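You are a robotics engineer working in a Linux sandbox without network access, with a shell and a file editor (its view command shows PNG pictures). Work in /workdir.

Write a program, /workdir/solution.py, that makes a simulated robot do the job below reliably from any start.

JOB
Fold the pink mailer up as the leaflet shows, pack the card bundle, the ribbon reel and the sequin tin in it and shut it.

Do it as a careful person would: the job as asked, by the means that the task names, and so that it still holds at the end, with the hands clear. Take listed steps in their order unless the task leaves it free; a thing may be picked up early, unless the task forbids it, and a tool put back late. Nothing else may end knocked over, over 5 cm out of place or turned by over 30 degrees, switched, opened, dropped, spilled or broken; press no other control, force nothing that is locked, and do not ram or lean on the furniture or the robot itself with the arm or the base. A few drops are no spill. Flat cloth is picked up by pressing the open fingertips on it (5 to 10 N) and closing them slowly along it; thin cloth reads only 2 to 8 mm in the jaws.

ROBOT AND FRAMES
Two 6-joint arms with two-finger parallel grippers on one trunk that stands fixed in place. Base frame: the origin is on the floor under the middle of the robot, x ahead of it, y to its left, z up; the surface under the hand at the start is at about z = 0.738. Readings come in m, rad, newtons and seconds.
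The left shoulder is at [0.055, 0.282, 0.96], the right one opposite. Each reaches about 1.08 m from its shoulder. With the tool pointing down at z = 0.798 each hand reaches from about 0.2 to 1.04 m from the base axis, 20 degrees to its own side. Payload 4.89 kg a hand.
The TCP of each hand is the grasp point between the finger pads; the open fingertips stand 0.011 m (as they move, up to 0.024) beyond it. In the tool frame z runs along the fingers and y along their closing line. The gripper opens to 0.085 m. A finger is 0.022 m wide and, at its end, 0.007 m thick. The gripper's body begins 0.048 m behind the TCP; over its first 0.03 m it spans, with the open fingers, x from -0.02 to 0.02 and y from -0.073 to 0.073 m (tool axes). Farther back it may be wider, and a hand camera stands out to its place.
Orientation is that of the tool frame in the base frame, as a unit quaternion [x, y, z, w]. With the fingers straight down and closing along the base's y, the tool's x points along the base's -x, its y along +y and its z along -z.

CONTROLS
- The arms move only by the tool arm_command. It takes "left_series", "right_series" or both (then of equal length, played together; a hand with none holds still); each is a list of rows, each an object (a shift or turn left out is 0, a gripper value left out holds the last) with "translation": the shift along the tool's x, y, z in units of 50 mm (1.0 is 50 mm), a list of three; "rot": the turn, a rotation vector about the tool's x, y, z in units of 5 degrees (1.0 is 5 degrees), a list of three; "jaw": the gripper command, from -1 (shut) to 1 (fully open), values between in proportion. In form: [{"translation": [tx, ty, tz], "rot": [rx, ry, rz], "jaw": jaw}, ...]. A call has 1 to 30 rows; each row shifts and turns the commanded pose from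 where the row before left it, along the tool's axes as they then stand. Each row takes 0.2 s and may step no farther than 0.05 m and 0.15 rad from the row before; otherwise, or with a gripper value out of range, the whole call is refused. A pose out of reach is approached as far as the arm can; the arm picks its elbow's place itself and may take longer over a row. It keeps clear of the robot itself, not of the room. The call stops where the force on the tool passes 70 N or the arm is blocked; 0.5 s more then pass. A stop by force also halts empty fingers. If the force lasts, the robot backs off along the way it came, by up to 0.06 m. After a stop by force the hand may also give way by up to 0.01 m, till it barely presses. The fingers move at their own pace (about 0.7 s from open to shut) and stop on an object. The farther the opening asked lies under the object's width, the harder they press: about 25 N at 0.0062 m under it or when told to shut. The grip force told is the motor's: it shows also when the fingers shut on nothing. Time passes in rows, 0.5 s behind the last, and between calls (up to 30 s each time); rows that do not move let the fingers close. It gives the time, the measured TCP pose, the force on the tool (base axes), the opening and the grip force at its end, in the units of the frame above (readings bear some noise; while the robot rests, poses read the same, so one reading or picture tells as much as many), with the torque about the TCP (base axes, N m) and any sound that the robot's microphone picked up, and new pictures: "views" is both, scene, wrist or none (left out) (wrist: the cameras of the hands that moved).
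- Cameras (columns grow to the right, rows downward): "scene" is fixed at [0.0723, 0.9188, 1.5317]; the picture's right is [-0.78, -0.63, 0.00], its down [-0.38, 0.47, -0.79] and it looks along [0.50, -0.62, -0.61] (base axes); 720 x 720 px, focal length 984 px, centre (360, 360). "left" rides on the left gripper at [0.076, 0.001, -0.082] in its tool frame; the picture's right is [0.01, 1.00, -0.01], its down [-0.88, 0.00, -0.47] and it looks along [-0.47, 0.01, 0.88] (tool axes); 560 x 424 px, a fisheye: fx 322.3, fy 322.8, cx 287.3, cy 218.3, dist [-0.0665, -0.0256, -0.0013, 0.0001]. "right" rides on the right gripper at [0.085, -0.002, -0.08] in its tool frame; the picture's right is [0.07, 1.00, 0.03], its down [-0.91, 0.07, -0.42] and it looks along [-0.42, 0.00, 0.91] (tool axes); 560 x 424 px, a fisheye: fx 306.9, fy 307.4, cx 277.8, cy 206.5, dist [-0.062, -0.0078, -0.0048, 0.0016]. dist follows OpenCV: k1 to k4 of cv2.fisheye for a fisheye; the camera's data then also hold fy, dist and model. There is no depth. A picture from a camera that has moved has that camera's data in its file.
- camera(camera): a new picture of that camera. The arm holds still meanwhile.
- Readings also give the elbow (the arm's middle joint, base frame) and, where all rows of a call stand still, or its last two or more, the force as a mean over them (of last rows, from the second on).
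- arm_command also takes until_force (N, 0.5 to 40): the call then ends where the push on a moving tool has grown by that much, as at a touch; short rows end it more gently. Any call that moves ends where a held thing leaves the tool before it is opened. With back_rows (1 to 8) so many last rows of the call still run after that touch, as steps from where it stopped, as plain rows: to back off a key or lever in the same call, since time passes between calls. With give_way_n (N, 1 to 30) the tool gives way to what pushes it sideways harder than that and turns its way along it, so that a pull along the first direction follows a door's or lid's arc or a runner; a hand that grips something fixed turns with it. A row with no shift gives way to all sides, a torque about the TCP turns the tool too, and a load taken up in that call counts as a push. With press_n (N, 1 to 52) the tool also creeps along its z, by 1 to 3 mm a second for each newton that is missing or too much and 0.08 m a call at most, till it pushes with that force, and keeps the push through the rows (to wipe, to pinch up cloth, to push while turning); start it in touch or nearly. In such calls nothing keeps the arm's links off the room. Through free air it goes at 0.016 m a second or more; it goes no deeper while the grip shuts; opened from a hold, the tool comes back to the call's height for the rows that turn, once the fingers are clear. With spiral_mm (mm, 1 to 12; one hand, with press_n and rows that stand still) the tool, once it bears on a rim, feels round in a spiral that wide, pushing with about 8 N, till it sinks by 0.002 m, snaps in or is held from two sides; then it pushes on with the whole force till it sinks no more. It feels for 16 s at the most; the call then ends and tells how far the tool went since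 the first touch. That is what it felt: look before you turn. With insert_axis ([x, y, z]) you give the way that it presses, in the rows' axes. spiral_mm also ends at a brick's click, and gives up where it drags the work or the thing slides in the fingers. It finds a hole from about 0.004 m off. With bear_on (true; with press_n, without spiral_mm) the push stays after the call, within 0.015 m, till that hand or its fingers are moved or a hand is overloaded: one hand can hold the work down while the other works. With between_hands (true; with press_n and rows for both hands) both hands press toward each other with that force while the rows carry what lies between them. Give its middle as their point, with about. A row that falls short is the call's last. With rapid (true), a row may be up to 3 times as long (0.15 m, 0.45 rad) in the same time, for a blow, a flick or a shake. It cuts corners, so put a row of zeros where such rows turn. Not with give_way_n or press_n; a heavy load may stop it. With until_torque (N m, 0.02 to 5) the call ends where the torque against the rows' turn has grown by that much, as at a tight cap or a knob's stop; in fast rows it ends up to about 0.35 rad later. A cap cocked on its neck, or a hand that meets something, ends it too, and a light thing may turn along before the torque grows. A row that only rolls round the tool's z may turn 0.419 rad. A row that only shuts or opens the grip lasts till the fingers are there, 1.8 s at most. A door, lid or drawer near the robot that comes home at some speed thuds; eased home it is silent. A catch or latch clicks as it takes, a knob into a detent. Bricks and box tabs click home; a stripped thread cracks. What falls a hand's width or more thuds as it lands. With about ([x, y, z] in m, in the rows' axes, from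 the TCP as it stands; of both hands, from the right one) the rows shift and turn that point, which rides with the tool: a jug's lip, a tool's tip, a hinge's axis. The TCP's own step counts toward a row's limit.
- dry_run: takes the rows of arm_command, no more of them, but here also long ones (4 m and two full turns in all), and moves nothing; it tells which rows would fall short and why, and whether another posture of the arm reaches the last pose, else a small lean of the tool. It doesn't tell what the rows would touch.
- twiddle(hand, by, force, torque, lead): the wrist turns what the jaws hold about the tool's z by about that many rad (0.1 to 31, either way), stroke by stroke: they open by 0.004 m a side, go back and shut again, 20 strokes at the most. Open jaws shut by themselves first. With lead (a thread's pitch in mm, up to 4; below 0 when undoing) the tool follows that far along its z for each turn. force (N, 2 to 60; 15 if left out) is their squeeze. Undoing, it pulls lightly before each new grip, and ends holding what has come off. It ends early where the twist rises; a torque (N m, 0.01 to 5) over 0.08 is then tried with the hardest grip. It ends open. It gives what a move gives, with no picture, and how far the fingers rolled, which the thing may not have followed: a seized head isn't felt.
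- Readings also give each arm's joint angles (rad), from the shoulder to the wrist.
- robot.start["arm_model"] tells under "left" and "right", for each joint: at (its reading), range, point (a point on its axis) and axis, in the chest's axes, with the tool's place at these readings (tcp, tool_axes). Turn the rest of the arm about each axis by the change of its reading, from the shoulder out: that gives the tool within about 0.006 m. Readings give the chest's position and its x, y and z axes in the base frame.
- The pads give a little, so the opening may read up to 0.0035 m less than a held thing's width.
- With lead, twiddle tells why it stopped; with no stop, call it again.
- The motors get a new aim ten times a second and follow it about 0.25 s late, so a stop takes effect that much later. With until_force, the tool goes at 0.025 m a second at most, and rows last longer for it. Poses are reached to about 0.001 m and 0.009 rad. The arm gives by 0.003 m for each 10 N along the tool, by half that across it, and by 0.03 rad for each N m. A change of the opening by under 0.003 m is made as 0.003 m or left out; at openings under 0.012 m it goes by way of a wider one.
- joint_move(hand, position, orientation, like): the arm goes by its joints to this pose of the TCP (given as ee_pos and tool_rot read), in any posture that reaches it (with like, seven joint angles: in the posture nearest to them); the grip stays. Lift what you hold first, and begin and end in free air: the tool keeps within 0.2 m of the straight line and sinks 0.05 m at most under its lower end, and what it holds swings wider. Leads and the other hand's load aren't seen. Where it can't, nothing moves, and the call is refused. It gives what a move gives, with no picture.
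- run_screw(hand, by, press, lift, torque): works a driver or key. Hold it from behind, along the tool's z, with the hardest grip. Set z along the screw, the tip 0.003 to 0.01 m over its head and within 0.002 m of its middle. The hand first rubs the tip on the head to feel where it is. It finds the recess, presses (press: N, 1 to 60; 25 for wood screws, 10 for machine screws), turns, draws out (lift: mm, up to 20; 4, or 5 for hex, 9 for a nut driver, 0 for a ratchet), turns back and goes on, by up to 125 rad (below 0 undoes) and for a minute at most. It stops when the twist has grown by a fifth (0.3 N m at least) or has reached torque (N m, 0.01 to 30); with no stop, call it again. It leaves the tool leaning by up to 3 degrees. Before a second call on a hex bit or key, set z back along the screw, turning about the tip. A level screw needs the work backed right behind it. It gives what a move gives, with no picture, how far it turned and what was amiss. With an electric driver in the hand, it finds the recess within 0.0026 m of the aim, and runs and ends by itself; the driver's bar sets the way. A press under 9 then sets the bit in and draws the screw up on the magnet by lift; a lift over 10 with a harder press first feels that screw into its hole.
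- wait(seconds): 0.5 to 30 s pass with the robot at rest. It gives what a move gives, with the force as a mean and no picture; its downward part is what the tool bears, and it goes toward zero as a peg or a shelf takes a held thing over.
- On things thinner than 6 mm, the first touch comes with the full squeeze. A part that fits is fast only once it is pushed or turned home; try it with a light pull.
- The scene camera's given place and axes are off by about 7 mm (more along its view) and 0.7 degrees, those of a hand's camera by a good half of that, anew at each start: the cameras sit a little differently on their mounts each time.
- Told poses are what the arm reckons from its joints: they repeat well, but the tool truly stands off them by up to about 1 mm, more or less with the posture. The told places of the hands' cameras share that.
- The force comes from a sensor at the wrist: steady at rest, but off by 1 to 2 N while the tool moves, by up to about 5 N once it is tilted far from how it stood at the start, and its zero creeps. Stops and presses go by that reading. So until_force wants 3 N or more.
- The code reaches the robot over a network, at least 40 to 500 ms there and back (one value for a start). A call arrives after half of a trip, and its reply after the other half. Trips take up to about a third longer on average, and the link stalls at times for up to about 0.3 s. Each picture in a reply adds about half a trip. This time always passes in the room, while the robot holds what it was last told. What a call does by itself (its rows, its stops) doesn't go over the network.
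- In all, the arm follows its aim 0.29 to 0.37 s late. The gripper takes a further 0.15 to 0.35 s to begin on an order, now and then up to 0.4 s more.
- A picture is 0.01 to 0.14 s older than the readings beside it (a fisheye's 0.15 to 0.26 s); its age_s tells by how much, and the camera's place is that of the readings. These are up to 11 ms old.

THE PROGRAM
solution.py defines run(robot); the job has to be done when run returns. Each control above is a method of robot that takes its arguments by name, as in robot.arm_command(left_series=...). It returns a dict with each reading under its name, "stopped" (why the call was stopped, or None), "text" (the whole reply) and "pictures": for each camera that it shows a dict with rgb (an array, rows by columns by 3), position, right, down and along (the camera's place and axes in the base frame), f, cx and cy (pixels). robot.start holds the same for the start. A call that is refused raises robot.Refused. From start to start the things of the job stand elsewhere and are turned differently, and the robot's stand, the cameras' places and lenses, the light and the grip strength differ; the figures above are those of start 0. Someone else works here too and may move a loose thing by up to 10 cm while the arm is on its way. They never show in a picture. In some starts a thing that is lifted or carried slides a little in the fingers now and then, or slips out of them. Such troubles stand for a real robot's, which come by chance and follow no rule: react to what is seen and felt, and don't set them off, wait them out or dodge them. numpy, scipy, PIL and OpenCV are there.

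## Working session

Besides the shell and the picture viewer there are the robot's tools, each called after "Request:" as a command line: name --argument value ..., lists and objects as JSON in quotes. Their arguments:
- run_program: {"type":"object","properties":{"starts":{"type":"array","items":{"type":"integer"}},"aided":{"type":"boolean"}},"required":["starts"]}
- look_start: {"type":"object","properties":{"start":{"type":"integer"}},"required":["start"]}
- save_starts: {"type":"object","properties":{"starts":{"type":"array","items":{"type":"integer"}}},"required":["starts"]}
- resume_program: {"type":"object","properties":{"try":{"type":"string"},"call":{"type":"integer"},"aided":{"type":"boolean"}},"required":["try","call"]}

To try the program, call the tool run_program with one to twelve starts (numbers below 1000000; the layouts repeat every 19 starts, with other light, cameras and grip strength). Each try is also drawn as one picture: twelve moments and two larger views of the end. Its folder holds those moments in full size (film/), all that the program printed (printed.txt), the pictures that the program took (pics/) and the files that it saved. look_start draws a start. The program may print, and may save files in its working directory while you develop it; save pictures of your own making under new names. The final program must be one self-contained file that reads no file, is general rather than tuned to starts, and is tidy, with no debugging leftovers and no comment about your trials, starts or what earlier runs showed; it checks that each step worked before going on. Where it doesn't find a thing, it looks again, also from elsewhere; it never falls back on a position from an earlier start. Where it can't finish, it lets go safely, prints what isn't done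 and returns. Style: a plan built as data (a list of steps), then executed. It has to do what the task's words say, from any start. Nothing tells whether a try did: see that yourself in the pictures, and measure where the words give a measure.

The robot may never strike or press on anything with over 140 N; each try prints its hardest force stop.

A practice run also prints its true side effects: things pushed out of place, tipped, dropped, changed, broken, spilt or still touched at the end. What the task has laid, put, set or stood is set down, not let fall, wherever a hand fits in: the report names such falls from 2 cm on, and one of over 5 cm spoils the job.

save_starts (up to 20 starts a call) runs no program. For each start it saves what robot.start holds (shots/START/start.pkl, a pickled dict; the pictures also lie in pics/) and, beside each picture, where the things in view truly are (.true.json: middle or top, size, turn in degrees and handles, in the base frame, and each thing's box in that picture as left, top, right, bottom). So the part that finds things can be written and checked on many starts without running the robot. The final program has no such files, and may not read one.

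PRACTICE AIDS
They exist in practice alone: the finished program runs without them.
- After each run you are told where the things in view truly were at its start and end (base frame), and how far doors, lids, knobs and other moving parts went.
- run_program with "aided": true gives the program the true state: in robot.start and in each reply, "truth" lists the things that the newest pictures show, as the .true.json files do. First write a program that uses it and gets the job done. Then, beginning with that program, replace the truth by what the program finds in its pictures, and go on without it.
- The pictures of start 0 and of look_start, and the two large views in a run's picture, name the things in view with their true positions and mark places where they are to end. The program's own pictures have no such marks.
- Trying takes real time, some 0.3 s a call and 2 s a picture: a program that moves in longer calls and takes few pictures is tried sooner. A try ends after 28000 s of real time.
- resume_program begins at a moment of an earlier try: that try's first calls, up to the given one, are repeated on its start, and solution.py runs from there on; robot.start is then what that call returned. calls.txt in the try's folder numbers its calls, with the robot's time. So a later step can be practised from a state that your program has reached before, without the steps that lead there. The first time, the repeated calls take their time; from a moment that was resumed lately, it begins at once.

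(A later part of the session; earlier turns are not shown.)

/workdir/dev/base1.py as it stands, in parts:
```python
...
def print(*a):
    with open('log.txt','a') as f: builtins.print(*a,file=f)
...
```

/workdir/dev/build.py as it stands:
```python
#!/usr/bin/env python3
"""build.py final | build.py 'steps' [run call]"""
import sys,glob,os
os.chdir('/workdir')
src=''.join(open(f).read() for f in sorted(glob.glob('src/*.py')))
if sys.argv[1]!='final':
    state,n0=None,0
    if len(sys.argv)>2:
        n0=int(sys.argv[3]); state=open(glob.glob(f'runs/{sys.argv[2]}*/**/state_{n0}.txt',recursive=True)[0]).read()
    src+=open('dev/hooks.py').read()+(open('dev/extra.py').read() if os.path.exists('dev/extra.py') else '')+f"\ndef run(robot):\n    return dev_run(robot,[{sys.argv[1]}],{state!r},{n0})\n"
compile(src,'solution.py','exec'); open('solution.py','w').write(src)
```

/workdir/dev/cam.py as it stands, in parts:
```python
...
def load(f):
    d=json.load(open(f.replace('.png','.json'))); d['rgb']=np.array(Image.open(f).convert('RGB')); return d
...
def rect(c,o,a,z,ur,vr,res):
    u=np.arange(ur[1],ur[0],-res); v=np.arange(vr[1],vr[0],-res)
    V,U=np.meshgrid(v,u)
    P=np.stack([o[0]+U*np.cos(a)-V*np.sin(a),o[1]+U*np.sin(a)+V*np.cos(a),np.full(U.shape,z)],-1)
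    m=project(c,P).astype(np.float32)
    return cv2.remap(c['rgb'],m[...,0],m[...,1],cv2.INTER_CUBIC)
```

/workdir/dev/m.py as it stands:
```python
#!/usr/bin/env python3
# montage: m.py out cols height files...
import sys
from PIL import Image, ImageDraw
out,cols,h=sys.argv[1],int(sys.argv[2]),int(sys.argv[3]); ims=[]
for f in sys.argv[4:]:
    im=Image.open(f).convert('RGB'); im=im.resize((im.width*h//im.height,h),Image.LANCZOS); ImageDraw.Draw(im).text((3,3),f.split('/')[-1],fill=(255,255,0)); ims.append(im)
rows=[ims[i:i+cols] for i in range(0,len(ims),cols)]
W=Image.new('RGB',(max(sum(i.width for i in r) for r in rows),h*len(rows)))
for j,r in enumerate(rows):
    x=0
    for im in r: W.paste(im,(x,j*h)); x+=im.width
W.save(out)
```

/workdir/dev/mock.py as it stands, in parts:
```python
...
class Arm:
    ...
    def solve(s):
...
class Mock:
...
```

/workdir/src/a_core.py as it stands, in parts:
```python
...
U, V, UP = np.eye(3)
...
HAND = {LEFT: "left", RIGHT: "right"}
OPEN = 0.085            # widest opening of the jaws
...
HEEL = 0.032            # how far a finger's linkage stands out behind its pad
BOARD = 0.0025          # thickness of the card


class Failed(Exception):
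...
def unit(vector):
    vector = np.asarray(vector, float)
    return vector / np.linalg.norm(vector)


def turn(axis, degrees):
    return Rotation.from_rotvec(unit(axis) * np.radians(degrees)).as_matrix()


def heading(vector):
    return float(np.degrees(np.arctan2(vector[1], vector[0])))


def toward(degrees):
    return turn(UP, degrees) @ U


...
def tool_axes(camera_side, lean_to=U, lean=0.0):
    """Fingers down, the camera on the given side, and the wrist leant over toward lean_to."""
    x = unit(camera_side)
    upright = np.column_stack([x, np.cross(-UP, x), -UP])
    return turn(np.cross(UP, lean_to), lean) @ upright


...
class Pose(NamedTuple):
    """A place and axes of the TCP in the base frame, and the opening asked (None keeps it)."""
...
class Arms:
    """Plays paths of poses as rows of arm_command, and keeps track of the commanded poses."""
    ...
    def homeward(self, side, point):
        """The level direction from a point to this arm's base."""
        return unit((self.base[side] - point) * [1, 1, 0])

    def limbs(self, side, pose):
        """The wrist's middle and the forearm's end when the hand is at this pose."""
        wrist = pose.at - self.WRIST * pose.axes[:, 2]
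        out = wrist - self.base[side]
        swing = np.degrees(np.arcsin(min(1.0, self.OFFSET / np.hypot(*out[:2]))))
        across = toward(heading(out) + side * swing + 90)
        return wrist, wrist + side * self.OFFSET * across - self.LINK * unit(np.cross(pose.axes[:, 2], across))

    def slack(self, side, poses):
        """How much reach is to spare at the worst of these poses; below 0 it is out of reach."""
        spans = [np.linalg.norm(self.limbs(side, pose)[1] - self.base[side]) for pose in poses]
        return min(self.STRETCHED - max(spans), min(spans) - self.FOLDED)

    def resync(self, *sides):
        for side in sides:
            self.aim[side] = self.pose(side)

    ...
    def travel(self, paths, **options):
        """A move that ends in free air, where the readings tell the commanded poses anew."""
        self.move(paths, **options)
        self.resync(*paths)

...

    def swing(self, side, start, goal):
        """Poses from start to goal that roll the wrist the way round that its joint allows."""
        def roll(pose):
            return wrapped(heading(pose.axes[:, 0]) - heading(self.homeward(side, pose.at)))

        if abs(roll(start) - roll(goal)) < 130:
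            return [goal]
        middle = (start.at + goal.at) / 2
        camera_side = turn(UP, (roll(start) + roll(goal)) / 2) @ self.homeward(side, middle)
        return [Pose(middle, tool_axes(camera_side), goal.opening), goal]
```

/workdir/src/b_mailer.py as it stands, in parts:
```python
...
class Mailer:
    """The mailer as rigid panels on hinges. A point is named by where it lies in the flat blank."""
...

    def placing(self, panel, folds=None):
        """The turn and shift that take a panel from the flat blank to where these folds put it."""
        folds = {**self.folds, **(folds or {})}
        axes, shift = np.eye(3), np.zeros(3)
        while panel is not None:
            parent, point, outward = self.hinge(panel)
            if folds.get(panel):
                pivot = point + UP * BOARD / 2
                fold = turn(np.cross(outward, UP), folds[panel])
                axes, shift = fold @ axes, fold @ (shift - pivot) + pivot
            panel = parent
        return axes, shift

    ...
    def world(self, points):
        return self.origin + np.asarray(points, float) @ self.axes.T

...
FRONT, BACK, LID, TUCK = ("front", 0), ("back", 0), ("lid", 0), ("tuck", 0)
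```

Request:
resume_program --try "035_start0" --call 130 --aided true

```text
start 0: the program ran to its end; ended at 353 s after 11 calls; force stops 0; side effects: hm mailer right dust is still touched; hm mailer left side is still touched; hm mailer left inner is still touched; picture: runs/036_start0/film.png
truly, at the start (base frame, m): pink mailer middle [0.604, 0.19, 0.739], turned -88.0 degrees; card bundle middle [0.778, -0.031, 0.751], turned 53.0 degrees; pink mailer inside top [0.609, 0.19, 0.741], turned -88.0 degrees; ribbon reel middle [0.815, -0.127, 0.751], turned 34.0 degrees; sequin tin middle [0.805, -0.198, 0.752], turned -122.0 degrees; pink mailer left front ear middle [0.506, 0.313, 0.739], turned to -0.0 degrees (shut 90.0, open 0.0); pink mailer left outer wall middle [0.599, 0.323, 0.739], turned to 0.0 degrees (shut 90.0, open 0.0); pink mailer front wall middle [0.509, 0.186, 0.739], turned to 0.0 degrees (shut 90.0, open 0.0); pink mailer left wall top middle [0.598, 0.358, 0.739], turned to 0.0 degrees (shut 90.0, open 0.0); pink mailer left inner wall middle [0.597, 0.392, 0.739], turned to 0.0 degrees (shut 90.0, open 0.0); pink mailer left back ear middle [0.694, 0.32, 0.739], turned to 0.0 degrees (shut 90.0, open 0.0); pink mailer back wall middle [0.7, 0.193, 0.739], turned to -0.0 degrees (shut 90.0, open 0.0); pink mailer right front ear middle [0.514, 0.06, 0.739], turned to -0.0 degrees (shut 90.0, open 0.0); pink mailer right outer wall middle [0.609, 0.056, 0.739], turned to 0.0 degrees (shut 90.0, open 0.0); mug middle [0.685, -0.416, 0.789], turned -142.0 degrees; pink mailer left lid wing middle [0.789, 0.31, 0.739], turned to 0.0 degrees (shut 90.0, open 0.0)
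truly, at the end (base frame, m): pink mailer middle [0.608, 0.186, 0.74], turned -85.0 degrees; card bundle middle [0.778, -0.031, 0.751], turned 53.0 degrees; pink mailer inside top [0.612, 0.186, 0.741], turned -85.0 degrees; ribbon reel middle [0.815, -0.127, 0.751], turned 34.0 degrees; sequin tin middle [0.805, -0.198, 0.752], turned -122.0 degrees; pink mailer right wall top middle [0.617, 0.087, 0.803], turned to 79.5 degrees (shut 90.0, open 0.0); pink mailer left wall top middle [0.599, 0.284, 0.803], turned to 92.9 degrees (shut 90.0, open 0.0); pink mailer left outer wall middle [0.598, 0.287, 0.772], turned to 89.6 degrees (shut 90.0, open 0.0); pink mailer left inner wall middle [0.599, 0.281, 0.771], turned to 87.5 degrees (shut 90.0, open 0.0); pink mailer right inner wall middle [0.616, 0.091, 0.772], turned to 99.7 degrees (shut 90.0, open 0.0); pink mailer right outer wall middle [0.617, 0.084, 0.771], turned to 89.6 degrees (shut 90.0, open 0.0); pink mailer left front ear middle [0.563, 0.281, 0.77], turned to 89.6 degrees (shut 90.0, open 0.0); pink mailer right front ear middle [0.581, 0.084, 0.769], turned to 89.6 degrees (shut 90.0, open 0.0); pink mailer left back ear middle [0.635, 0.287, 0.771], turned to 89.6 degrees (shut 90.0, open 0.0); pink mailer right back ear middle [0.653, 0.091, 0.77], turned to 89.6 degrees (shut 90.0, open 0.0); pink mailer right lid wing middle [0.668, 0.086, 0.865], turned to 52.6 degrees (shut 90.0, open 0.0)
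truly, parts that move: pink mailer left front ear turns from 90 (shut) to 0 (open) degrees: -0 at the start, -0 to 89.9 on the way, 89.6 at the end; pink mailer left outer wall turns from 90 (shut) to 0 (open) degrees: 0 at the start, 0 to 90.4 on the way, 89.6 at the end; pink mailer front wall turns from 90 (shut) to 0 (open) degrees: 0 at the start, 0 to 89.9 on the way, 89.9 at the end; pink mailer left wall top turns from 90 (shut) to 0 (open) degrees: 0 at the start, 0 to 93.6 on the way, 92.9 at the end; pink mailer left inner wall turns from 90 (shut) to 0 (open) degrees: 0 at the start, 0 to 87.5 on the way, 87.5 at the end; pink mailer left back ear turns from 90 (shut) to 0 (open) degrees: 0 at the start, 0 to 89.9 on the way, 89.6 at the end; pink mailer back wall turns from 90 (shut) to 0 (open) degrees: -0 at the start, -0 to 87.6 on the way, 87.6 at the end; pink mailer right front ear turns from 90 (shut) to 0 (open) degrees: -0 at the start, -0 to 91.5 on the way, 89.6 at the end
```

```bash
cd /workdir; dev/l
```

```text
/workdir/runs/036_start0
== xp () t=337 real=0 call=130 F=90 B=88 lid=-2 Lfe=90 Lbe=90 Lo=90 Lt=93 Li=87 Rfe=90 Rbe=90 Ro=90 Rt=78 Ri=102 Rw=55 |box(-0,-1,2) y-0 t0
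131 xp:5 r o16.3; Rw=57
132 xp:7 r e(-0,2,-5) o16.3; 
    [89.7, 78.3, 100.9] [ -0.4 -96.3  32.1]
133 xp:8 r F(-1,-2,-0) o9.5; Rw=54 |box(-1,1,1) y-0 t0
    [90.2, 79.1, 101.2] [ -0.3 -97.9  31.4]
134 xp:10 r F(-2,0,-2) o9.5; 
    [89.7, 79.1, 101.2] [ -0.6 -99.1  33.2]
135 xp:10 r o9.5; 
    [90.0, 79.2, 101.2] [ -0.  -99.1  31.2]
136 xp:10 r F(-2,-0,7) e(0,-1,3) o9.5; 
    [90.1, 79.2, 101.1] [  0.2 -99.   31.1]
137 xp:10 r F(-3,-1,12) e(0,-1,6) o9.5; 
    [90.3, 79.2, 101.1] [  0.3 -98.9  31.2]
138 xp:10 r F(-5,-2,18) e(0,-0,9) o9.5; 
    [90.3, 79.4, 100.9] [  0.3 -98.8  31.1]
139 xp:10 r F(-7,-3,24) e(0,-0,12) o9.5; Rt=80 Ri=101 heard: click, click
    [90.4, 79.6, 100.8] [  0.5 -98.7  31. ]
140 xp:10 r F(-2,0,-4) o9.5; Rw=52 |box(-0,-1,3) y-0 t1
    [89.7, 79.5, 100.8] [  0.3 -98.9  36. ]
141 xp:11 r o30.3; |box(0,0,1) y-0 t0
    [89.6, 79.5, 99.7] [  0.5 -98.6  38. ]
== end t=353 real=28 call=141 F=90 B=88 lid=-2 Lfe=90 Lbe=90 Lo=90 Lt=93 Li=88 Rfe=90 Rbe=90 Ro=90 Rt=80 Ri=100 Rw=53 |box(0,0,1) y-0 t0
```

```bash
cd /workdir && rm -f dev/extra.py
cat dev/cam.py dev/mock.py dev/geo.py; ls runs/00*/pics | head -60
```

```text
import numpy as np, json, cv2
from PIL import Image
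def load(f):
    d=json.load(open(f.replace('.png','.json'))); d['rgb']=np.array(Image.open(f).convert('RGB')); return d
def project(c,P):
    d=np.asarray(P,float)-c['position']; x,y,z=d@np.array(c['right']),d@np.array(c['down']),d@np.array(c['along'])
    if c.get('model')=='fisheye':
        r=np.hypot(x,y)+1e-12; t=np.arctan2(r,z); k=c['dist']; td=t*(1+k[0]*t**2+k[1]*t**4+k[2]*t**6+k[3]*t**8)
        td=np.where(t>1.25,9,td)
        return np.stack([c['cx']+c['f']*td*x/r,c['cy']+c.get('fy',c['f'])*td*y/r],-1)
    return np.stack([c['cx']+c['f']*x/z,c['cy']+c['f']*y/z],-1)
def rect(c,o,a,z,ur,vr,res):
    u=np.arange(ur[1],ur[0],-res); v=np.arange(vr[1],vr[0],-res)
    V,U=np.meshgrid(v,u)
    P=np.stack([o[0]+U*np.cos(a)-V*np.sin(a),o[1]+U*np.sin(a)+V*np.cos(a),np.full(U.shape,z)],-1)
    m=project(c,P).astype(np.float32)
    return cv2.remap(c['rgb'],m[...,0],m[...,1],cv2.INTER_CUBIC)
#!/usr/bin/env python3
"""Offline kinematic check of solution.py (dev build): reach, joint limits, arm-arm and arm-table clearance. No contact physics."""
import sys,os,pickle,json,numpy as np,importlib.util
from scipy.spatial.transform import Rotation as Rot
def rot(a,t):
    K=np.array([[0,-a[2],a[1]],[a[2],0,-a[0]],[-a[1],a[0],0]]); return np.eye(3)+np.sin(t)*K+(1-np.cos(t))*K@K
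class Arm:
    def __init__(s,m,chest):
        k=[0,1,3,4,5,6]; s.q0=np.array(m['at'])[k]; s.q=s.q0.copy(); s.lim=np.array(m['range'])[k]; s.P=np.array(m['point'])[k]+chest
        s.A=np.array(m['axis'])[k]; s.A/=np.linalg.norm(s.A,axis=1)[:,None]; s.p0=np.array(m['tcp'])+chest; s.R0=Rot.from_matrix(np.array(m['tool_axes']).T).as_matrix(); s.p,s.R=s.p0,s.R0; s.o=0.085
    def fk(s,q):
        R=np.eye(3); t=np.zeros(3); P=[];A=[]
        for i in range(6):
            P.append(R@s.P[i]+t); A.append(R@s.A[i]); Q=rot(s.A[i],q[i]-s.q0[i]); t=t+R@(s.P[i]-Q@s.P[i]); R=R@Q
        return R@s.p0+t,R@s.R0,np.array(P),np.array(A)
    def solve(s):
        for it in range(25):
            p,R,P,A=s.fk(s.q); e=np.r_[s.p-p,0.3*Rot.from_matrix(s.R@R.T).as_rotvec()]
            if np.abs(e).max()<2e-4: break
            J=np.vstack([np.cross(A,p-P).T,0.3*A.T]); s.q=np.clip(s.q+np.clip(np.linalg.solve(J.T@J+1e-4*np.eye(6),J.T@e),-.2,.2),s.lim[:,0],s.lim[:,1])
        S=[]
        def cap(a,b,r,n): S.extend([*(a+(b-a)*t),r] for t in np.linspace(0,1,n))
        off=(P[1]-P[0]); cap(P[0],P[1],.07,3); cap(P[0],P[0]-[0,0,.16],.075,2); cap(P[1],P[2]+off,.058,7); cap(P[2]+off,P[2],.06,3); cap(P[2],P[3],.045,8); cap(P[3]+(P[3]-P[4])*.15,P[4],.045,4); cap(P[4]+(P[4]-P[5])*.15,P[5],.045,3); cap(P[5]-R[:,2]*.015,p-R[:,2]*.1,.042,4)
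        h=s.o/2
        for l in ([.085,0,-.085,.025],[-.045,0,-.115,.018],[0,.045,-.07,.022],[0,-.045,-.07,.022],[0,h+.015,-.035,.018],[0,-h-.015,-.035,.018],[0,h+.004,0,.011],[0,-h-.004,0,.011]): S.append([*(p+R@l[:3]),l[3]])
        s.S=np.array(S); return np.linalg.norm(e)
class Mock:
    class Refused(Exception): pass
    def __init__(s,n,pose=None):
        s.start=pickle.load(open(f'/workdir/shots/{n}/start.pkl','rb')); T={}
        for c in ['scene','left','right']:
            for t in json.load(open(f'/workdir/shots/{n}/pics/000_{c}.true.json'))['things']: T[t['name']]=t
        s.z=T['pink mailer']['foot_top_z'][0]
        if pose: T['pink mailer']['centre'][:2]=pose[:2]; T['pink mailer']['yaw']=pose[2]-90
        s.start['truth']=list(T.values()); s.arm={h:Arm(s.start['arm_model'][h],np.array(s.start['chest position'])) for h in ('left','right')}; s.t=0; s.w={}; s.k=0; s.mock=True
    def worst(s,k,v):
        f=sys._getframe()
        while f.f_back.f_code.co_name!='dev_run': f=f.f_back
        if k not in s.w or v<s.w[k][0]: s.w[k]=(v,f'{f.f_code.co_name[:14]}:{f.f_lineno-f.f_code.co_firstlineno}')
    def reply(s,stopped=None,F=None):
        r={'stopped':stopped,'text':'click','time':s.t,'pictures':{}}; s.k+=1
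        for h,a in s.arm.items():
            r[h+'_ee_pos']=a.p.copy(); r[h+'_tool_rot']=Rot.from_matrix(a.R).as_quat(); r[h+'_opening']=max(a.o,0.002); r[h+'_ft_force']=np.array([0,0,F or 2.6*(s.k%3)]); r[h+'_wrist_torque']=np.zeros(3)
        return r
    def wait(s,seconds): s.t+=seconds+.3; return s.reply()
    def camera(s,camera): s.t+=.4; return s.reply()
    def arm_command(s,**k):
        ser={h:k[h+'_series'] for h in s.arm if h+'_series' in k}; n=len(next(iter(ser.values())))
        if 'until_force' in k: n=max(1,int(n*0.4))
        for i in range(n):
            for h,rows in ser.items():
                a=s.arm[h]; r=rows[i]; d=np.array(r.get('translation',[0,0,0]))*.05; w=np.radians(5*np.array(r.get('rot',[0,0,0])))
                assert np.linalg.norm(d)<=.05 and np.linalg.norm(w)<=.15
                a.p=a.p+a.R@d; a.R=a.R@Rot.from_rotvec(w).as_matrix()
                if 'jaw' in r: a.o=(r['jaw']+1)*.0425
            for h,a in s.arm.items():
                if h in ser or not hasattr(a,'S'):
                    s.worst('ik',-a.solve()*1000); s.worst('lim',np.degrees(np.minimum(a.q-a.lim[:,0],a.lim[:,1]-a.q).min())); s.worst('sing',np.degrees(min(a.q[4],np.pi-a.q[4])))
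                    s.worst('table',((a.S[8:-2,2]-a.S[8:-2,3]).min()-s.z)*1000)
            A,B=s.arm['left'].S,s.arm['right'].S
            s.worst('gap',(np.linalg.norm(A[:,None,:3]-B[None,:,:3],axis=2)-A[:,None,3]-B[None,:,3]).min()*1000)
        s.t+=n*.2+.8
        return s.reply('as much as was asked' if 'until_force' in k else None,k.get('press_n'))
if __name__=='__main__':
    os.makedirs('/tmp/mock',exist_ok=True); os.chdir('/tmp/mock')
    spec=importlib.util.spec_from_file_location('sol','/workdir/solution.py'); sol=importlib.util.module_from_spec(spec); sys.modules['sol']=sol; spec.loader.exec_module(sol)
    for a in sys.argv[1:] or range(19):
        a=[float(x) for x in str(a).split(',')]
        if os.path.exists('log.txt'): os.remove('log.txt')
        m=Mock(int(a[0]),a[1:]); job=sol.run(m); L=open('log.txt').read()
        th={'ik':-1,'lim':10,'sing':20,'table':25,'gap':40}
        print(a,f'lifter {job.lifter} t={m.t:.0f}',' '.join(f'{k}={v[0]:.0f}@{v[1]}' for k,v in m.w.items() if v[0]<th[k]),L[L.index('FAILED'):][:900] if 'FAILED' in L else '')
import json,numpy as np
rows=[]
for s in range(19):
    seen={}
    for c in ['scene','left','right']:
        for t in json.load(open(f'shots/{s}/pics/000_{c}.true.json'))['things']:
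            seen[t['name'].replace('pink mailer','').strip()]=t
    m=seen['']; a=np.radians(m['yaw']+90)
    c=np.array(m['centre'][:2])
    d=np.array(seen['back wall']['centre'][:2])-seen['front wall']['centre'][:2] if 'front wall' in seen and 'back wall' in seen else None
    if d is not None: a=np.arctan2(d[1],d[0])
    R=np.array([[np.cos(a),np.sin(a)],[-np.sin(a),np.cos(a)]])
    L,W=np.array(m['size'][:2])*1000
    loc=lambda p:R@(np.array(p[:2])-c)*1000
    H=2*(loc(seen['back wall']['centre'])[0]-W/2)
    out=f'{s:2d} c=({c[0]:.2f},{c[1]:.2f}) a={np.degrees(a):4.0f} L={L:.0f} W={W:.0f} H={H:.0f} |'
    for k,ref in [('front ear',(-W/2-H/2,L/2)),('back ear',(W/2+H/2,L/2)),('wall top',(0,L/2+H)),('inner wall',(0,L/2+H)),('lid wing',(W+H,L/2))]:
        for sd,sg in (('left ',1),('right ',-1)):
            if sd+k in seen:
                t=seen[sd+k]; p=loc(t['pivot'])*[1,sg]; q=loc(t['centre'])*[1,sg]
                out+=f' {k[:7]} p({p[0]-ref[0]:.1f},{p[1]-ref[1]:.1f}) c({q[0]-p[0]:.1f},{q[1]-p[1]:.1f})'; break
    for k,ref in [('lid',W/2+H),('tuck flap',W*1.5+H)]:
        if k in seen:
            t=seen[k]; p=loc(t['pivot']); q=loc(t['centre']); out+=f' {k[:4]} p{p[0]-ref:.1f} c{q[0]-p[0]:.1f}'
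    print(out)
runs/002_start4/pics:
000_left.json
000_left.png
000_right.json
000_right.png
000_scene.json
000_scene.png
001_left.json
001_left.png
002_left.json
002_left.png
003_left.json
003_left.png
004_left.json
004_left.png
006_left.json
006_left.png
007_left.json
007_left.png
008_left.json
008_left.png
010_left.json
010_left.png
011_left.json
011_left.png
011_scene.json
011_scene.png
012_left.json
012_left.png
012_scene.json
012_scene.png

runs/003_start0/pics:
000_left.json
000_left.png
000_right.json
000_right.png
000_scene.json
000_scene.png
008_right.json
008_right.png
008_scene.json
008_scene.png
025_right.json
025_right.png
025_scene.json
025_scene.png

runs/005_start0/pics:
000_left.json
000_left.png
000_right.json
000_right.png
000_scene.json
000_scene.png
012_right.json
012_right.png
012_scene.json
012_scene.png
```

```bash
cd /workdir && dev/m.py /tmp/a.png 5 260 $(for s in 0 1 2 3 4 5 6 7 8 9 10 11 12 13 14 15 16 17 18 19; do echo shots/$s/pics/000_left.png; done)
```

```text
(no output)
```

View /tmp/a.png

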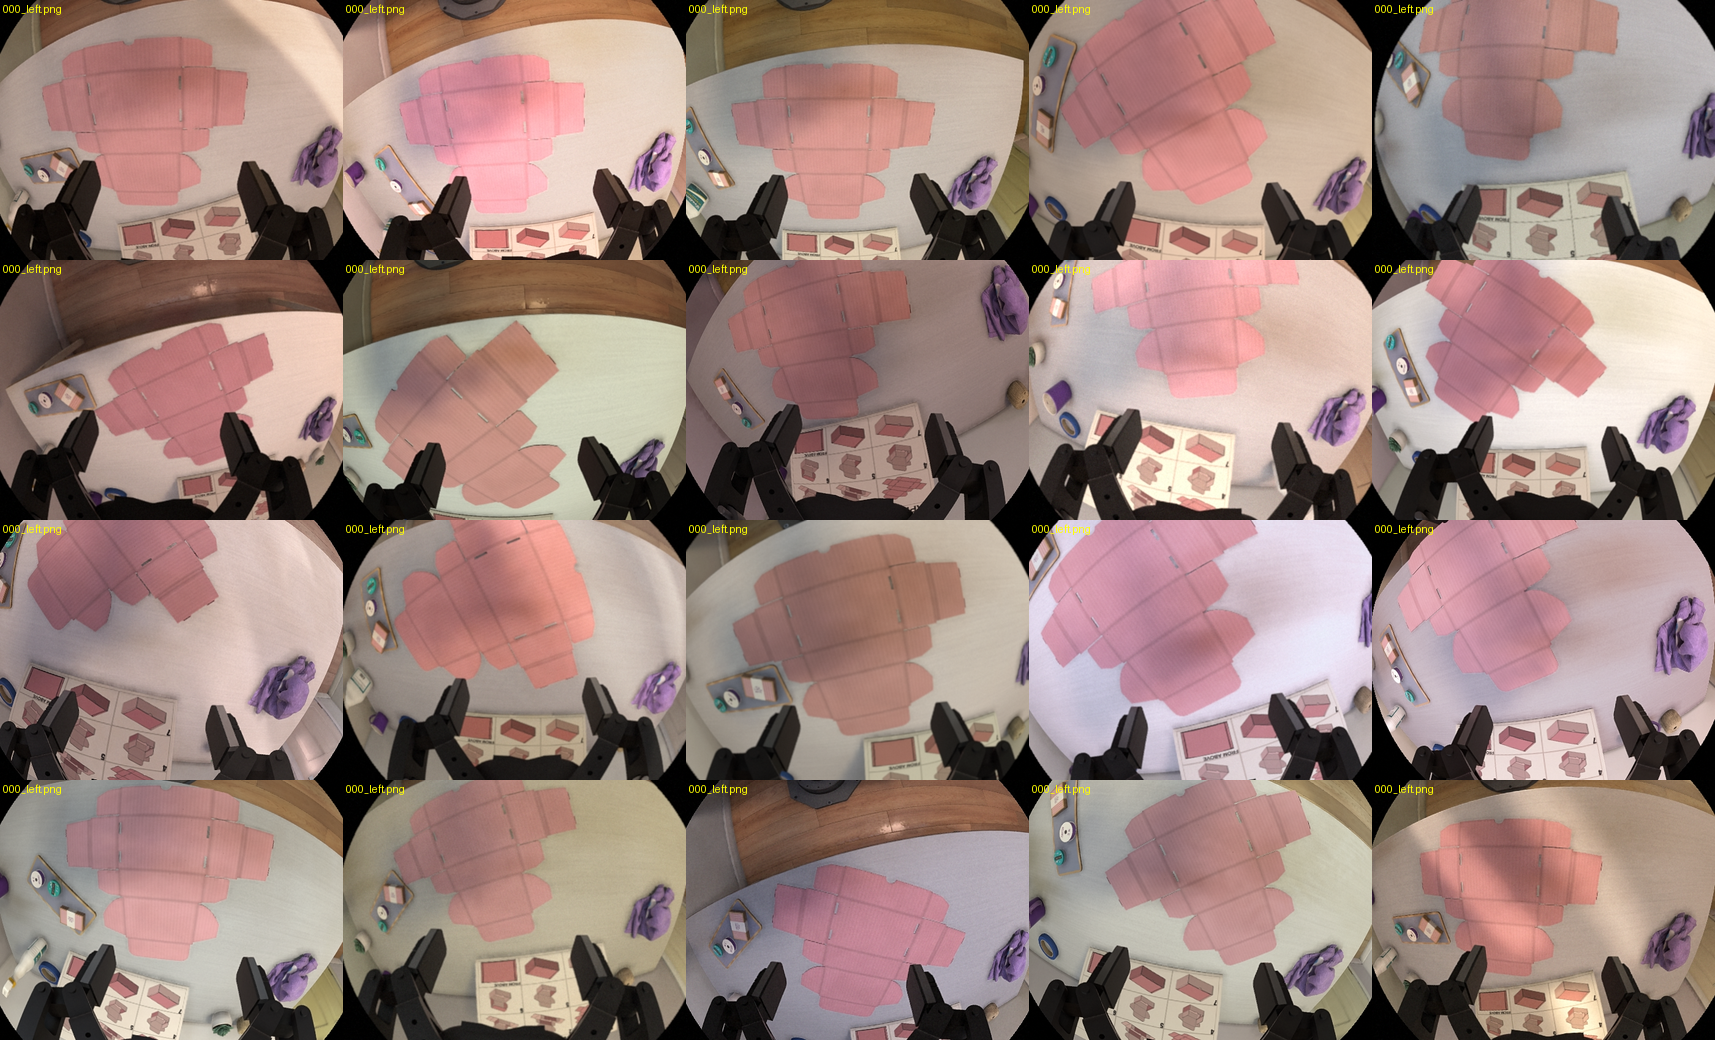

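```bash
cd /workdir && python3 - <<'E'
s=open('src/b_mailer.py').read()
s=s.replace('''    def placing(self, panel, folds=None):''','''    def outline(self, panel):
        """The corners of a panel, or for None of the floor, in the flat blank."""
        kind, side = panel or ("floor", 0)
        wall, height, width, ear = self.width / 2, self.height, self.width, self.ear_length
        quarter = np.radians([0, 22, 45, 68, 90])
        ear_shape = [(wall + 0.002, 0), (wall + 0.003, ear), (wall + height - 0.017, ear),
                     (wall + height - 0.004, 0.6 * ear), (wall + height - 0.002, 0)]
        wing_shape = [*zip(0.43 * width - (0.43 * width - 0.004) * np.cos(quarter), self.wing_depth * np.sin(quarter)),
                      (0.76 * width, self.wing_depth), (width - 0.009, 0)]
        tuck_shape = [(0, 0), *zip(self.tuck_length - 0.014 * (1 - np.sin(quarter)), 0.014 * (np.cos(quarter) - 1))]
        half = np.array({
            "floor": [(-wall, self.length / 2), (wall, self.length / 2)],
            "front": [(-wall, self.ear_line), (-wall - height, self.ear_line)],
            "back": [(wall, self.ear_line), (self.lid_line, self.ear_line)],
            "lid": [(self.lid_line, self.wing_line), (self.tuck_line, self.wing_line)],
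            "tuck": np.add(tuck_shape, (self.tuck_line, self.wing_line)),
            "wing": np.add(wing_shape, (self.lid_line, self.wing_line)),
            "front ear": np.add(ear_shape, (0, self.ear_line)) * (-1, 1),
            "back ear": np.add(ear_shape, (0, self.ear_line)),
            "outer": [(wall, self.length / 2), (wall, self.roll_line)],
            "rim": [(wall - 0.002, self.roll_line), (wall - 0.002, self.roll_line + RIM)],
            "inner": [(wall - 0.004, self.roll_line + RIM), (wall - 0.0065, self.side_end)],
        }[kind])
        if not side:
            half = np.vstack([half, half[::-1] * (1, -1)])
        elif kind in ("outer", "rim", "inner"):
            half = np.vstack([half, half[::-1] * (-1, 1)])
        return np.column_stack([half * (1, side or 1), np.full(len(half), BOARD / 2)])

    def placing(self, panel, folds=None):''').replace('0.0066','RIM')
s+='''PANELS = [None, FRONT, BACK, LID, TUCK] + [
    (kind, side) for kind in ("wing", "front ear", "back ear", "outer", "rim", "inner") for side in HAND]
'''
open('src/b_mailer.py','w').write(s)
s=open('src/a_core.py').read()
s=s.replace("BOARD = 0.0025          # thickness of the card\n","BOARD = 0.0025          # thickness of the card\nRIM = 0.0066            # width of the strip on top of a double side wall\n")
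open('src/a_core.py','w').write(s)
s=open('src/d_fold.py').read().replace('0.0066','RIM'); open('src/d_fold.py','w').write(s)
E
cat > dev/lib.py <<'E'
import sys,glob,json,types,pickle,numpy as np,cv2
sys.path.insert(0,'/workdir/dev')
import cam
S=types.ModuleType('S'); sys.modules['S']=S
exec(compile(''.join(open(f).read() for f in sorted(glob.glob('/workdir/src/*.py'))),'src','exec'),S.__dict__)
def truth(n):
    T={}
    for c in ['scene','left','right']:
        for t in json.load(open(f'/workdir/shots/{n}/pics/000_{c}.true.json'))['things']: T[t['name'].replace('pink mailer','').strip()]=t
    return T
def true_mailer(n):
    T=truth(n); m=T['']; a=m['yaw']+90
    for p,q in (('right wall top','left wall top'),('right outer wall','left outer wall')):
        if p in T and q in T: a=S.heading(np.subtract(T[q]['pivot'],T[p]['pivot']))-90; break
    H=2*np.linalg.norm(np.subtract(T['back wall']['centre'],T['back wall']['pivot']))
    Hs=[np.linalg.norm(np.subtract(T[sd+' wall top']['pivot'],T[sd+' outer wall']['pivot']))+0.0005 for sd in ('left','right') if sd+' wall top' in T and sd+' outer wall' in T]
    return S.Mailer(np.array(m['centre'])-[0,0,.0013],a,m['size'][0],m['size'][1],np.mean(Hs) if Hs else H)
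E
cat > /tmp/o.py <<'E'
import sys; sys.path.insert(0,'/workdir/dev')
from lib import *
from PIL import Image
ims=[]
for n in (13,8):
    m=true_mailer(n); print(m); c=cam.load(f'/workdir/shots/{n}/pics/000_left.png'); res=.0005; ur=(0.03,.34); vr=(-.2,.2)
    im=cam.rect(c,m.origin,np.radians(m.yaw),m.origin[2]+.002,ur,vr,res).copy()
    for p in S.PANELS:
        o=m.outline(p); px=np.stack([(vr[1]-o[:,1])/res,(ur[1]-o[:,0])/res],1)
        cv2.polylines(im,[(px*8).astype(np.int32)],True,(0,0,255),1,cv2.LINE_AA,3)
    ims.append(im)
Image.fromarray(np.hstack(ims)).save('/tmp/a.png')
E
python3 /tmp/o.py
```

```text
Mailer(origin=array([0.544 , 0.122 , 0.7347]), yaw=27.0, length=0.197, width=0.118, height=np.float64(0.07250694410957878), folds={})
Mailer(origin=array([0.469 , 0.07  , 0.7387]), yaw=11.0, length=0.194, width=0.116, height=np.float64(0.07334848328356905), folds={})
```

View /tmp/a.png

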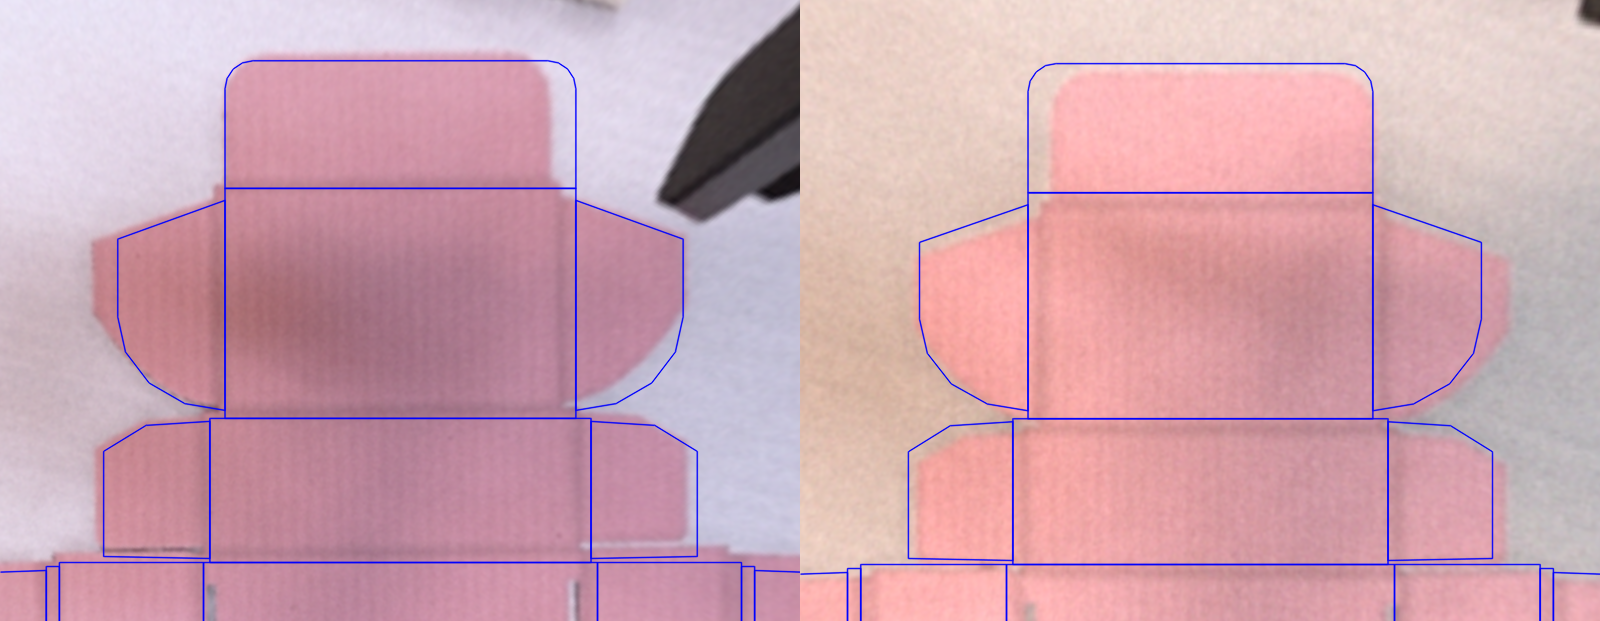

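```bash
cd /workdir && cat shots/0/pics/000_left.json; python3 -c "
import pickle; d=pickle.load(open('shots/0/start.pkl','rb')); print({k:(v if k!='rgb' else v.shape) for k,v in d['pictures']['left'].items()})"
cat > dev/extra.py <<'E'
def view_pose(job, side, target, bearing, distance, slant):
    """A pose in reach from which this hand's camera looks at the target, from about this bearing and slant."""
    for slant in range(slant, 71, 5):
        axes = tool_axes(toward(bearing), toward(bearing), slant - 20)
        camera = target + distance * (turn(toward(bearing + 90), slant) @ UP)
        pose = Pose(camera - axes @ [0.08, 0, -0.08], axes, OPEN)
        if job.arms.slack(side, [pose]) > 0.03:
            break
        distance += 0.025
    return pose
def xp(job):
    arms,m=job.arms,job.mailer
    target=m.world([0.07,0,0])
    for side in (1,-1):
        home=heading(arms.homeward(side,target))
        if side<0:
            arms.travel({1:[Pose(np.array([0.42,0.6,1.04]),tool_axes(-U))]})
        for b,d,s in ((-55,.44,20),(0,.3,45),(55,.44,20),(0,.3,10)):
            p=view_pose(job,side,target,home+side*b,d,s)
            arms.travel({side:arms.swing(side,arms.aim[side],p)},rest=3,views='wrist')
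E
dev/build.py '(true_mailer,),(xp,)' && dev/mock.py
```

```text
{"position": [0.4735, 0.2692, 1.1204], "right": [-0.0086, 0.9999, 0.0066], "down": [0.8864, 0.0045, 0.4629], "along": [0.4629, 0.0098, -0.8864], "f": 322.3, "cx": 287.3, "cy": 218.3, "fy": 322.8, "dist": [-0.0665, -0.0256, -0.0013, 0.0001], "model": "fisheye", "age_s": 0.175}{'position': array([0.4735, 0.2692, 1.1204]), 'right': array([-0.0086,  0.9999,  0.0066]), 'down': array([0.8864, 0.0045, 0.4629]), 'along': array([ 0.4629,  0.0098, -0.8864]), 'f': 322.3, 'cx': 287.3, 'cy': 218.3, 'fy': 322.8, 'dist': array([-0.0665, -0.0256, -0.0013,  0.0001]), 'model': 'fisheye', 'age_s': 0.175, 'rgb': (424, 560, 3)}
[0.0] lifter 1 t=28  
[1.0] lifter 1 t=28  
[2.0] lifter 1 t=28  
[3.0] lifter 1 t=28  
[4.0] lifter 1 t=28 ik=-197@xp:9 lim=0@xp:9 gap=19@xp:9 
[5.0] lifter 1 t=28 gap=20@xp:9 
[6.0] lifter 1 t=29 gap=22@xp:9 
[7.0] lifter 1 t=28 gap=-92@xp:9 
[8.0] lifter 1 t=29  
[9.0] lifter 1 t=28  
[10.0] lifter 1 t=29  
[11.0] lifter 1 t=29  
[12.0] lifter 1 t=28  
[13.0] lifter 1 t=28  
[14.0] lifter 1 t=28 ik=-257@xp:9 lim=0@xp:9 gap=-44@xp:9 
[15.0] lifter 1 t=29  
[16.0] lifter 1 t=28  
[17.0] lifter 1 t=27  
[18.0] lifter 1 t=28  
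```

```bash
cd /workdir && python3 - <<'E'
s=open('src/a_core.py').read()
i=s.index('    def limbs('); j=s.index('    def resync(')
s=s[:i]+'''    def posture(self, side, pose):
        """Where the wrist's middle and the forearm's end are with the hand at this pose, and how far it is rolled."""
        wrist = pose.at - self.WRIST * pose.axes[:, 2]
        out = wrist - self.base[side]
        swing = np.degrees(np.arcsin(min(1.0, self.OFFSET / np.hypot(*out[:2]))))
        across = toward(heading(out) + side * swing + 90)
        link = -unit(np.cross(pose.axes[:, 2], across))
        return wrist, wrist + side * self.OFFSET * across + self.LINK * link, heading(link @ pose.axes)

    def slack(self, side, poses):
        """How much reach is to spare at the worst of these poses; below 0 it is out of reach."""
        spare = []
        for pose in poses:
            wrist, forearm, roll = self.posture(side, pose)
            span = np.linalg.norm(forearm - self.base[side])
            spare += [self.STRETCHED - span, span - self.FOLDED, (170 - abs(roll)) * 0.003,
                      np.hypot(*(wrist - self.base[side])[:2]) - self.FOLDED]
        return min(spare)

'''+s[j:]
i=s.index('    def swing(')
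s=s[:i]+'''    def swing(self, side, start, goal):
        """Poses from start to goal that roll the wrist the way round that its joint allows."""
        first, last = (self.posture(side, pose)[2] for pose in (start, goal))
        if abs(first - last) < 110:
            return [goal]
        middle = Pose((start.at + goal.at) / 2, tool_axes(U), goal.opening)
        more = (first + last) / 2 - self.posture(side, middle)[2]
        return [middle._replace(axes=tool_axes(toward(more))), goal]
'''
open('src/a_core.py','w').write(s)
E
cat > /tmp/t.py <<'E'
import sys; sys.path.insert(0,'/workdir/dev')
from lib import *
import mock
m=mock.Mock(0); A=S.Arms(m)
for side in (1,-1):
  for cs,lt,l in ((180,0,0),(120,90,40),(90,90,50),(150,180,30),(240,270,40),(270,200,30)):
    p=S.Pose(np.array([.6,.1,.85]),S.tool_axes(S.toward(cs),S.toward(lt),l)); a=m.arm[S.HAND[side]]; a.p,a.R=p.at,p.axes
    for _ in range(5): e=a.solve()
    print(side,cs,round(e,4),np.degrees(a.q[5]).round(1),round(A.posture(side,p)[2],1))
E
python3 /tmp/t.py
cat > dev/extra.py <<'E'
def view_pose(job, side, target, bearing, distance, slant):
    """A pose in reach from which this hand's camera looks at the target, from about this bearing and slant."""
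    poses = []
    for change in sorted(range(-slant, 71 - slant, 5), key=abs):
        axes = tool_axes(toward(bearing), toward(bearing), slant + change - 20)
        camera = target + (distance + 0.005 * max(change, 0)) * (turn(toward(bearing + 90), slant + change) @ UP)
        poses.append(Pose(camera - axes @ [0.08, 0, -0.08], axes, OPEN))
    return max(poses, key=lambda pose: min(job.arms.slack(side, [pose]), 0.04))
def xp(job):
    arms,m=job.arms,job.mailer
    target=m.world([0.07,0,0])
    for side in (1,-1):
        home=heading(arms.homeward(side,target))
        arms.travel({-side:[Pose(np.array([0.42,-side*0.55+.05,1.04]),tool_axes(-U))]})
        for b,d,s in ((-45,.44,20),(0,.3,45),(65,.44,20),(0,.3,10)):
            p=view_pose(job,side,target,home+side*-b,d,s)
            arms.travel({side:arms.swing(side,arms.aim[side],p)},rest=3,views='wrist')
E
dev/build.py '(true_mailer,),(xp,)' && dev/mock.py
```

```text
1 180 0.0 18.3 18.4
1 120 0.0001 -55.8 -55.7
1 90 0.0002 -89.9 -89.7
1 150 0.0 -10.1 -10.0
1 240 0.0001 97.7 97.8
1 270 0.0 112.3 112.4
-1 180 0.0001 33.6 -33.7
-1 120 0.0001 110.0 -110.1
-1 90 0.0 146.2 -146.3
-1 150 0.0002 65.6 -65.7
-1 240 0.0001 -32.0 31.9
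-1 270 0.0 -55.8 55.8
[0.0] lifter 1 t=30  
[1.0] lifter 1 t=30  
[2.0] lifter 1 t=31 ik=-173@xp:8 lim=0@xp:8 
[3.0] lifter 1 t=30  
[4.0] lifter 1 t=31  
[5.0] lifter 1 t=31 ik=-388@xp:8 lim=0@xp:8 table=17@xp:8 
[6.0] lifter 1 t=31 ik=-986@xp:8 lim=0@xp:8 sing=-87@xp:8 table=-195@xp:8 
[7.0] lifter 1 t=31 ik=-934@xp:8 lim=0@xp:8 sing=-87@xp:8 table=-232@xp:8 gap=-2@xp:8 
[8.0] lifter 1 t=29  
[9.0] lifter 1 t=30  
[10.0] lifter 1 t=30  
[11.0] lifter 1 t=30  
[12.0] lifter 1 t=30  
[13.0] lifter 1 t=30  
[14.0] lifter 1 t=31  
[15.0] lifter 1 t=29  
[16.0] lifter 1 t=30  
[17.0] lifter 1 t=30 ik=-20@xp:8 lim=0@xp:8 
[18.0] lifter 1 t=29  
```

```bash
cd /workdir && cat > dev/extra.py <<'E'
def view_pose(job, side, target, roll, height, back):
    """A pose in reach from which this hand's camera looks at the target, from this high and about this far back."""
    home = job.arms.homeward(side, target)
    upright = tool_axes(turn(UP, roll) @ home)
    poses = []
    for change in sorted(np.arange(-0.2, 0.4, 0.02), key=abs):
        eye = target + height * UP + (back + change) * home
        tilt = Rotation.align_vectors([unit(target - eye)], [upright @ unit([-0.36, 0, 1])])[0].as_matrix()
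        poses.append(Pose(eye - tilt @ upright @ [0.08, 0, -0.08], tilt @ upright, OPEN))
    return max(poses, key=lambda pose: min(job.arms.slack(side, [pose]), 0.04))
def xp(job):
    arms,m=job.arms,job.mailer
    target=m.world([0.07,0,0])
    for side in (1,-1):
        arms.travel({-side:[Pose(np.array([0.42,-side*0.55+.05,1.04]),tool_axes(-U))]})
        for r,h,b in ((55,.42,.12),(0,.22,.22),(-65,.42,.12),(0,.3,.04)):
            p=view_pose(job,side,target,side*r,h,b)
            arms.travel({side:arms.swing(side,arms.aim[side],p)},rest=3,views='both' if b==.04 else 'wrist')
E
dev/build.py '(true_mailer,),(xp,)' && dev/mock.py | grep = | grep @
```

```text
(no output)
```

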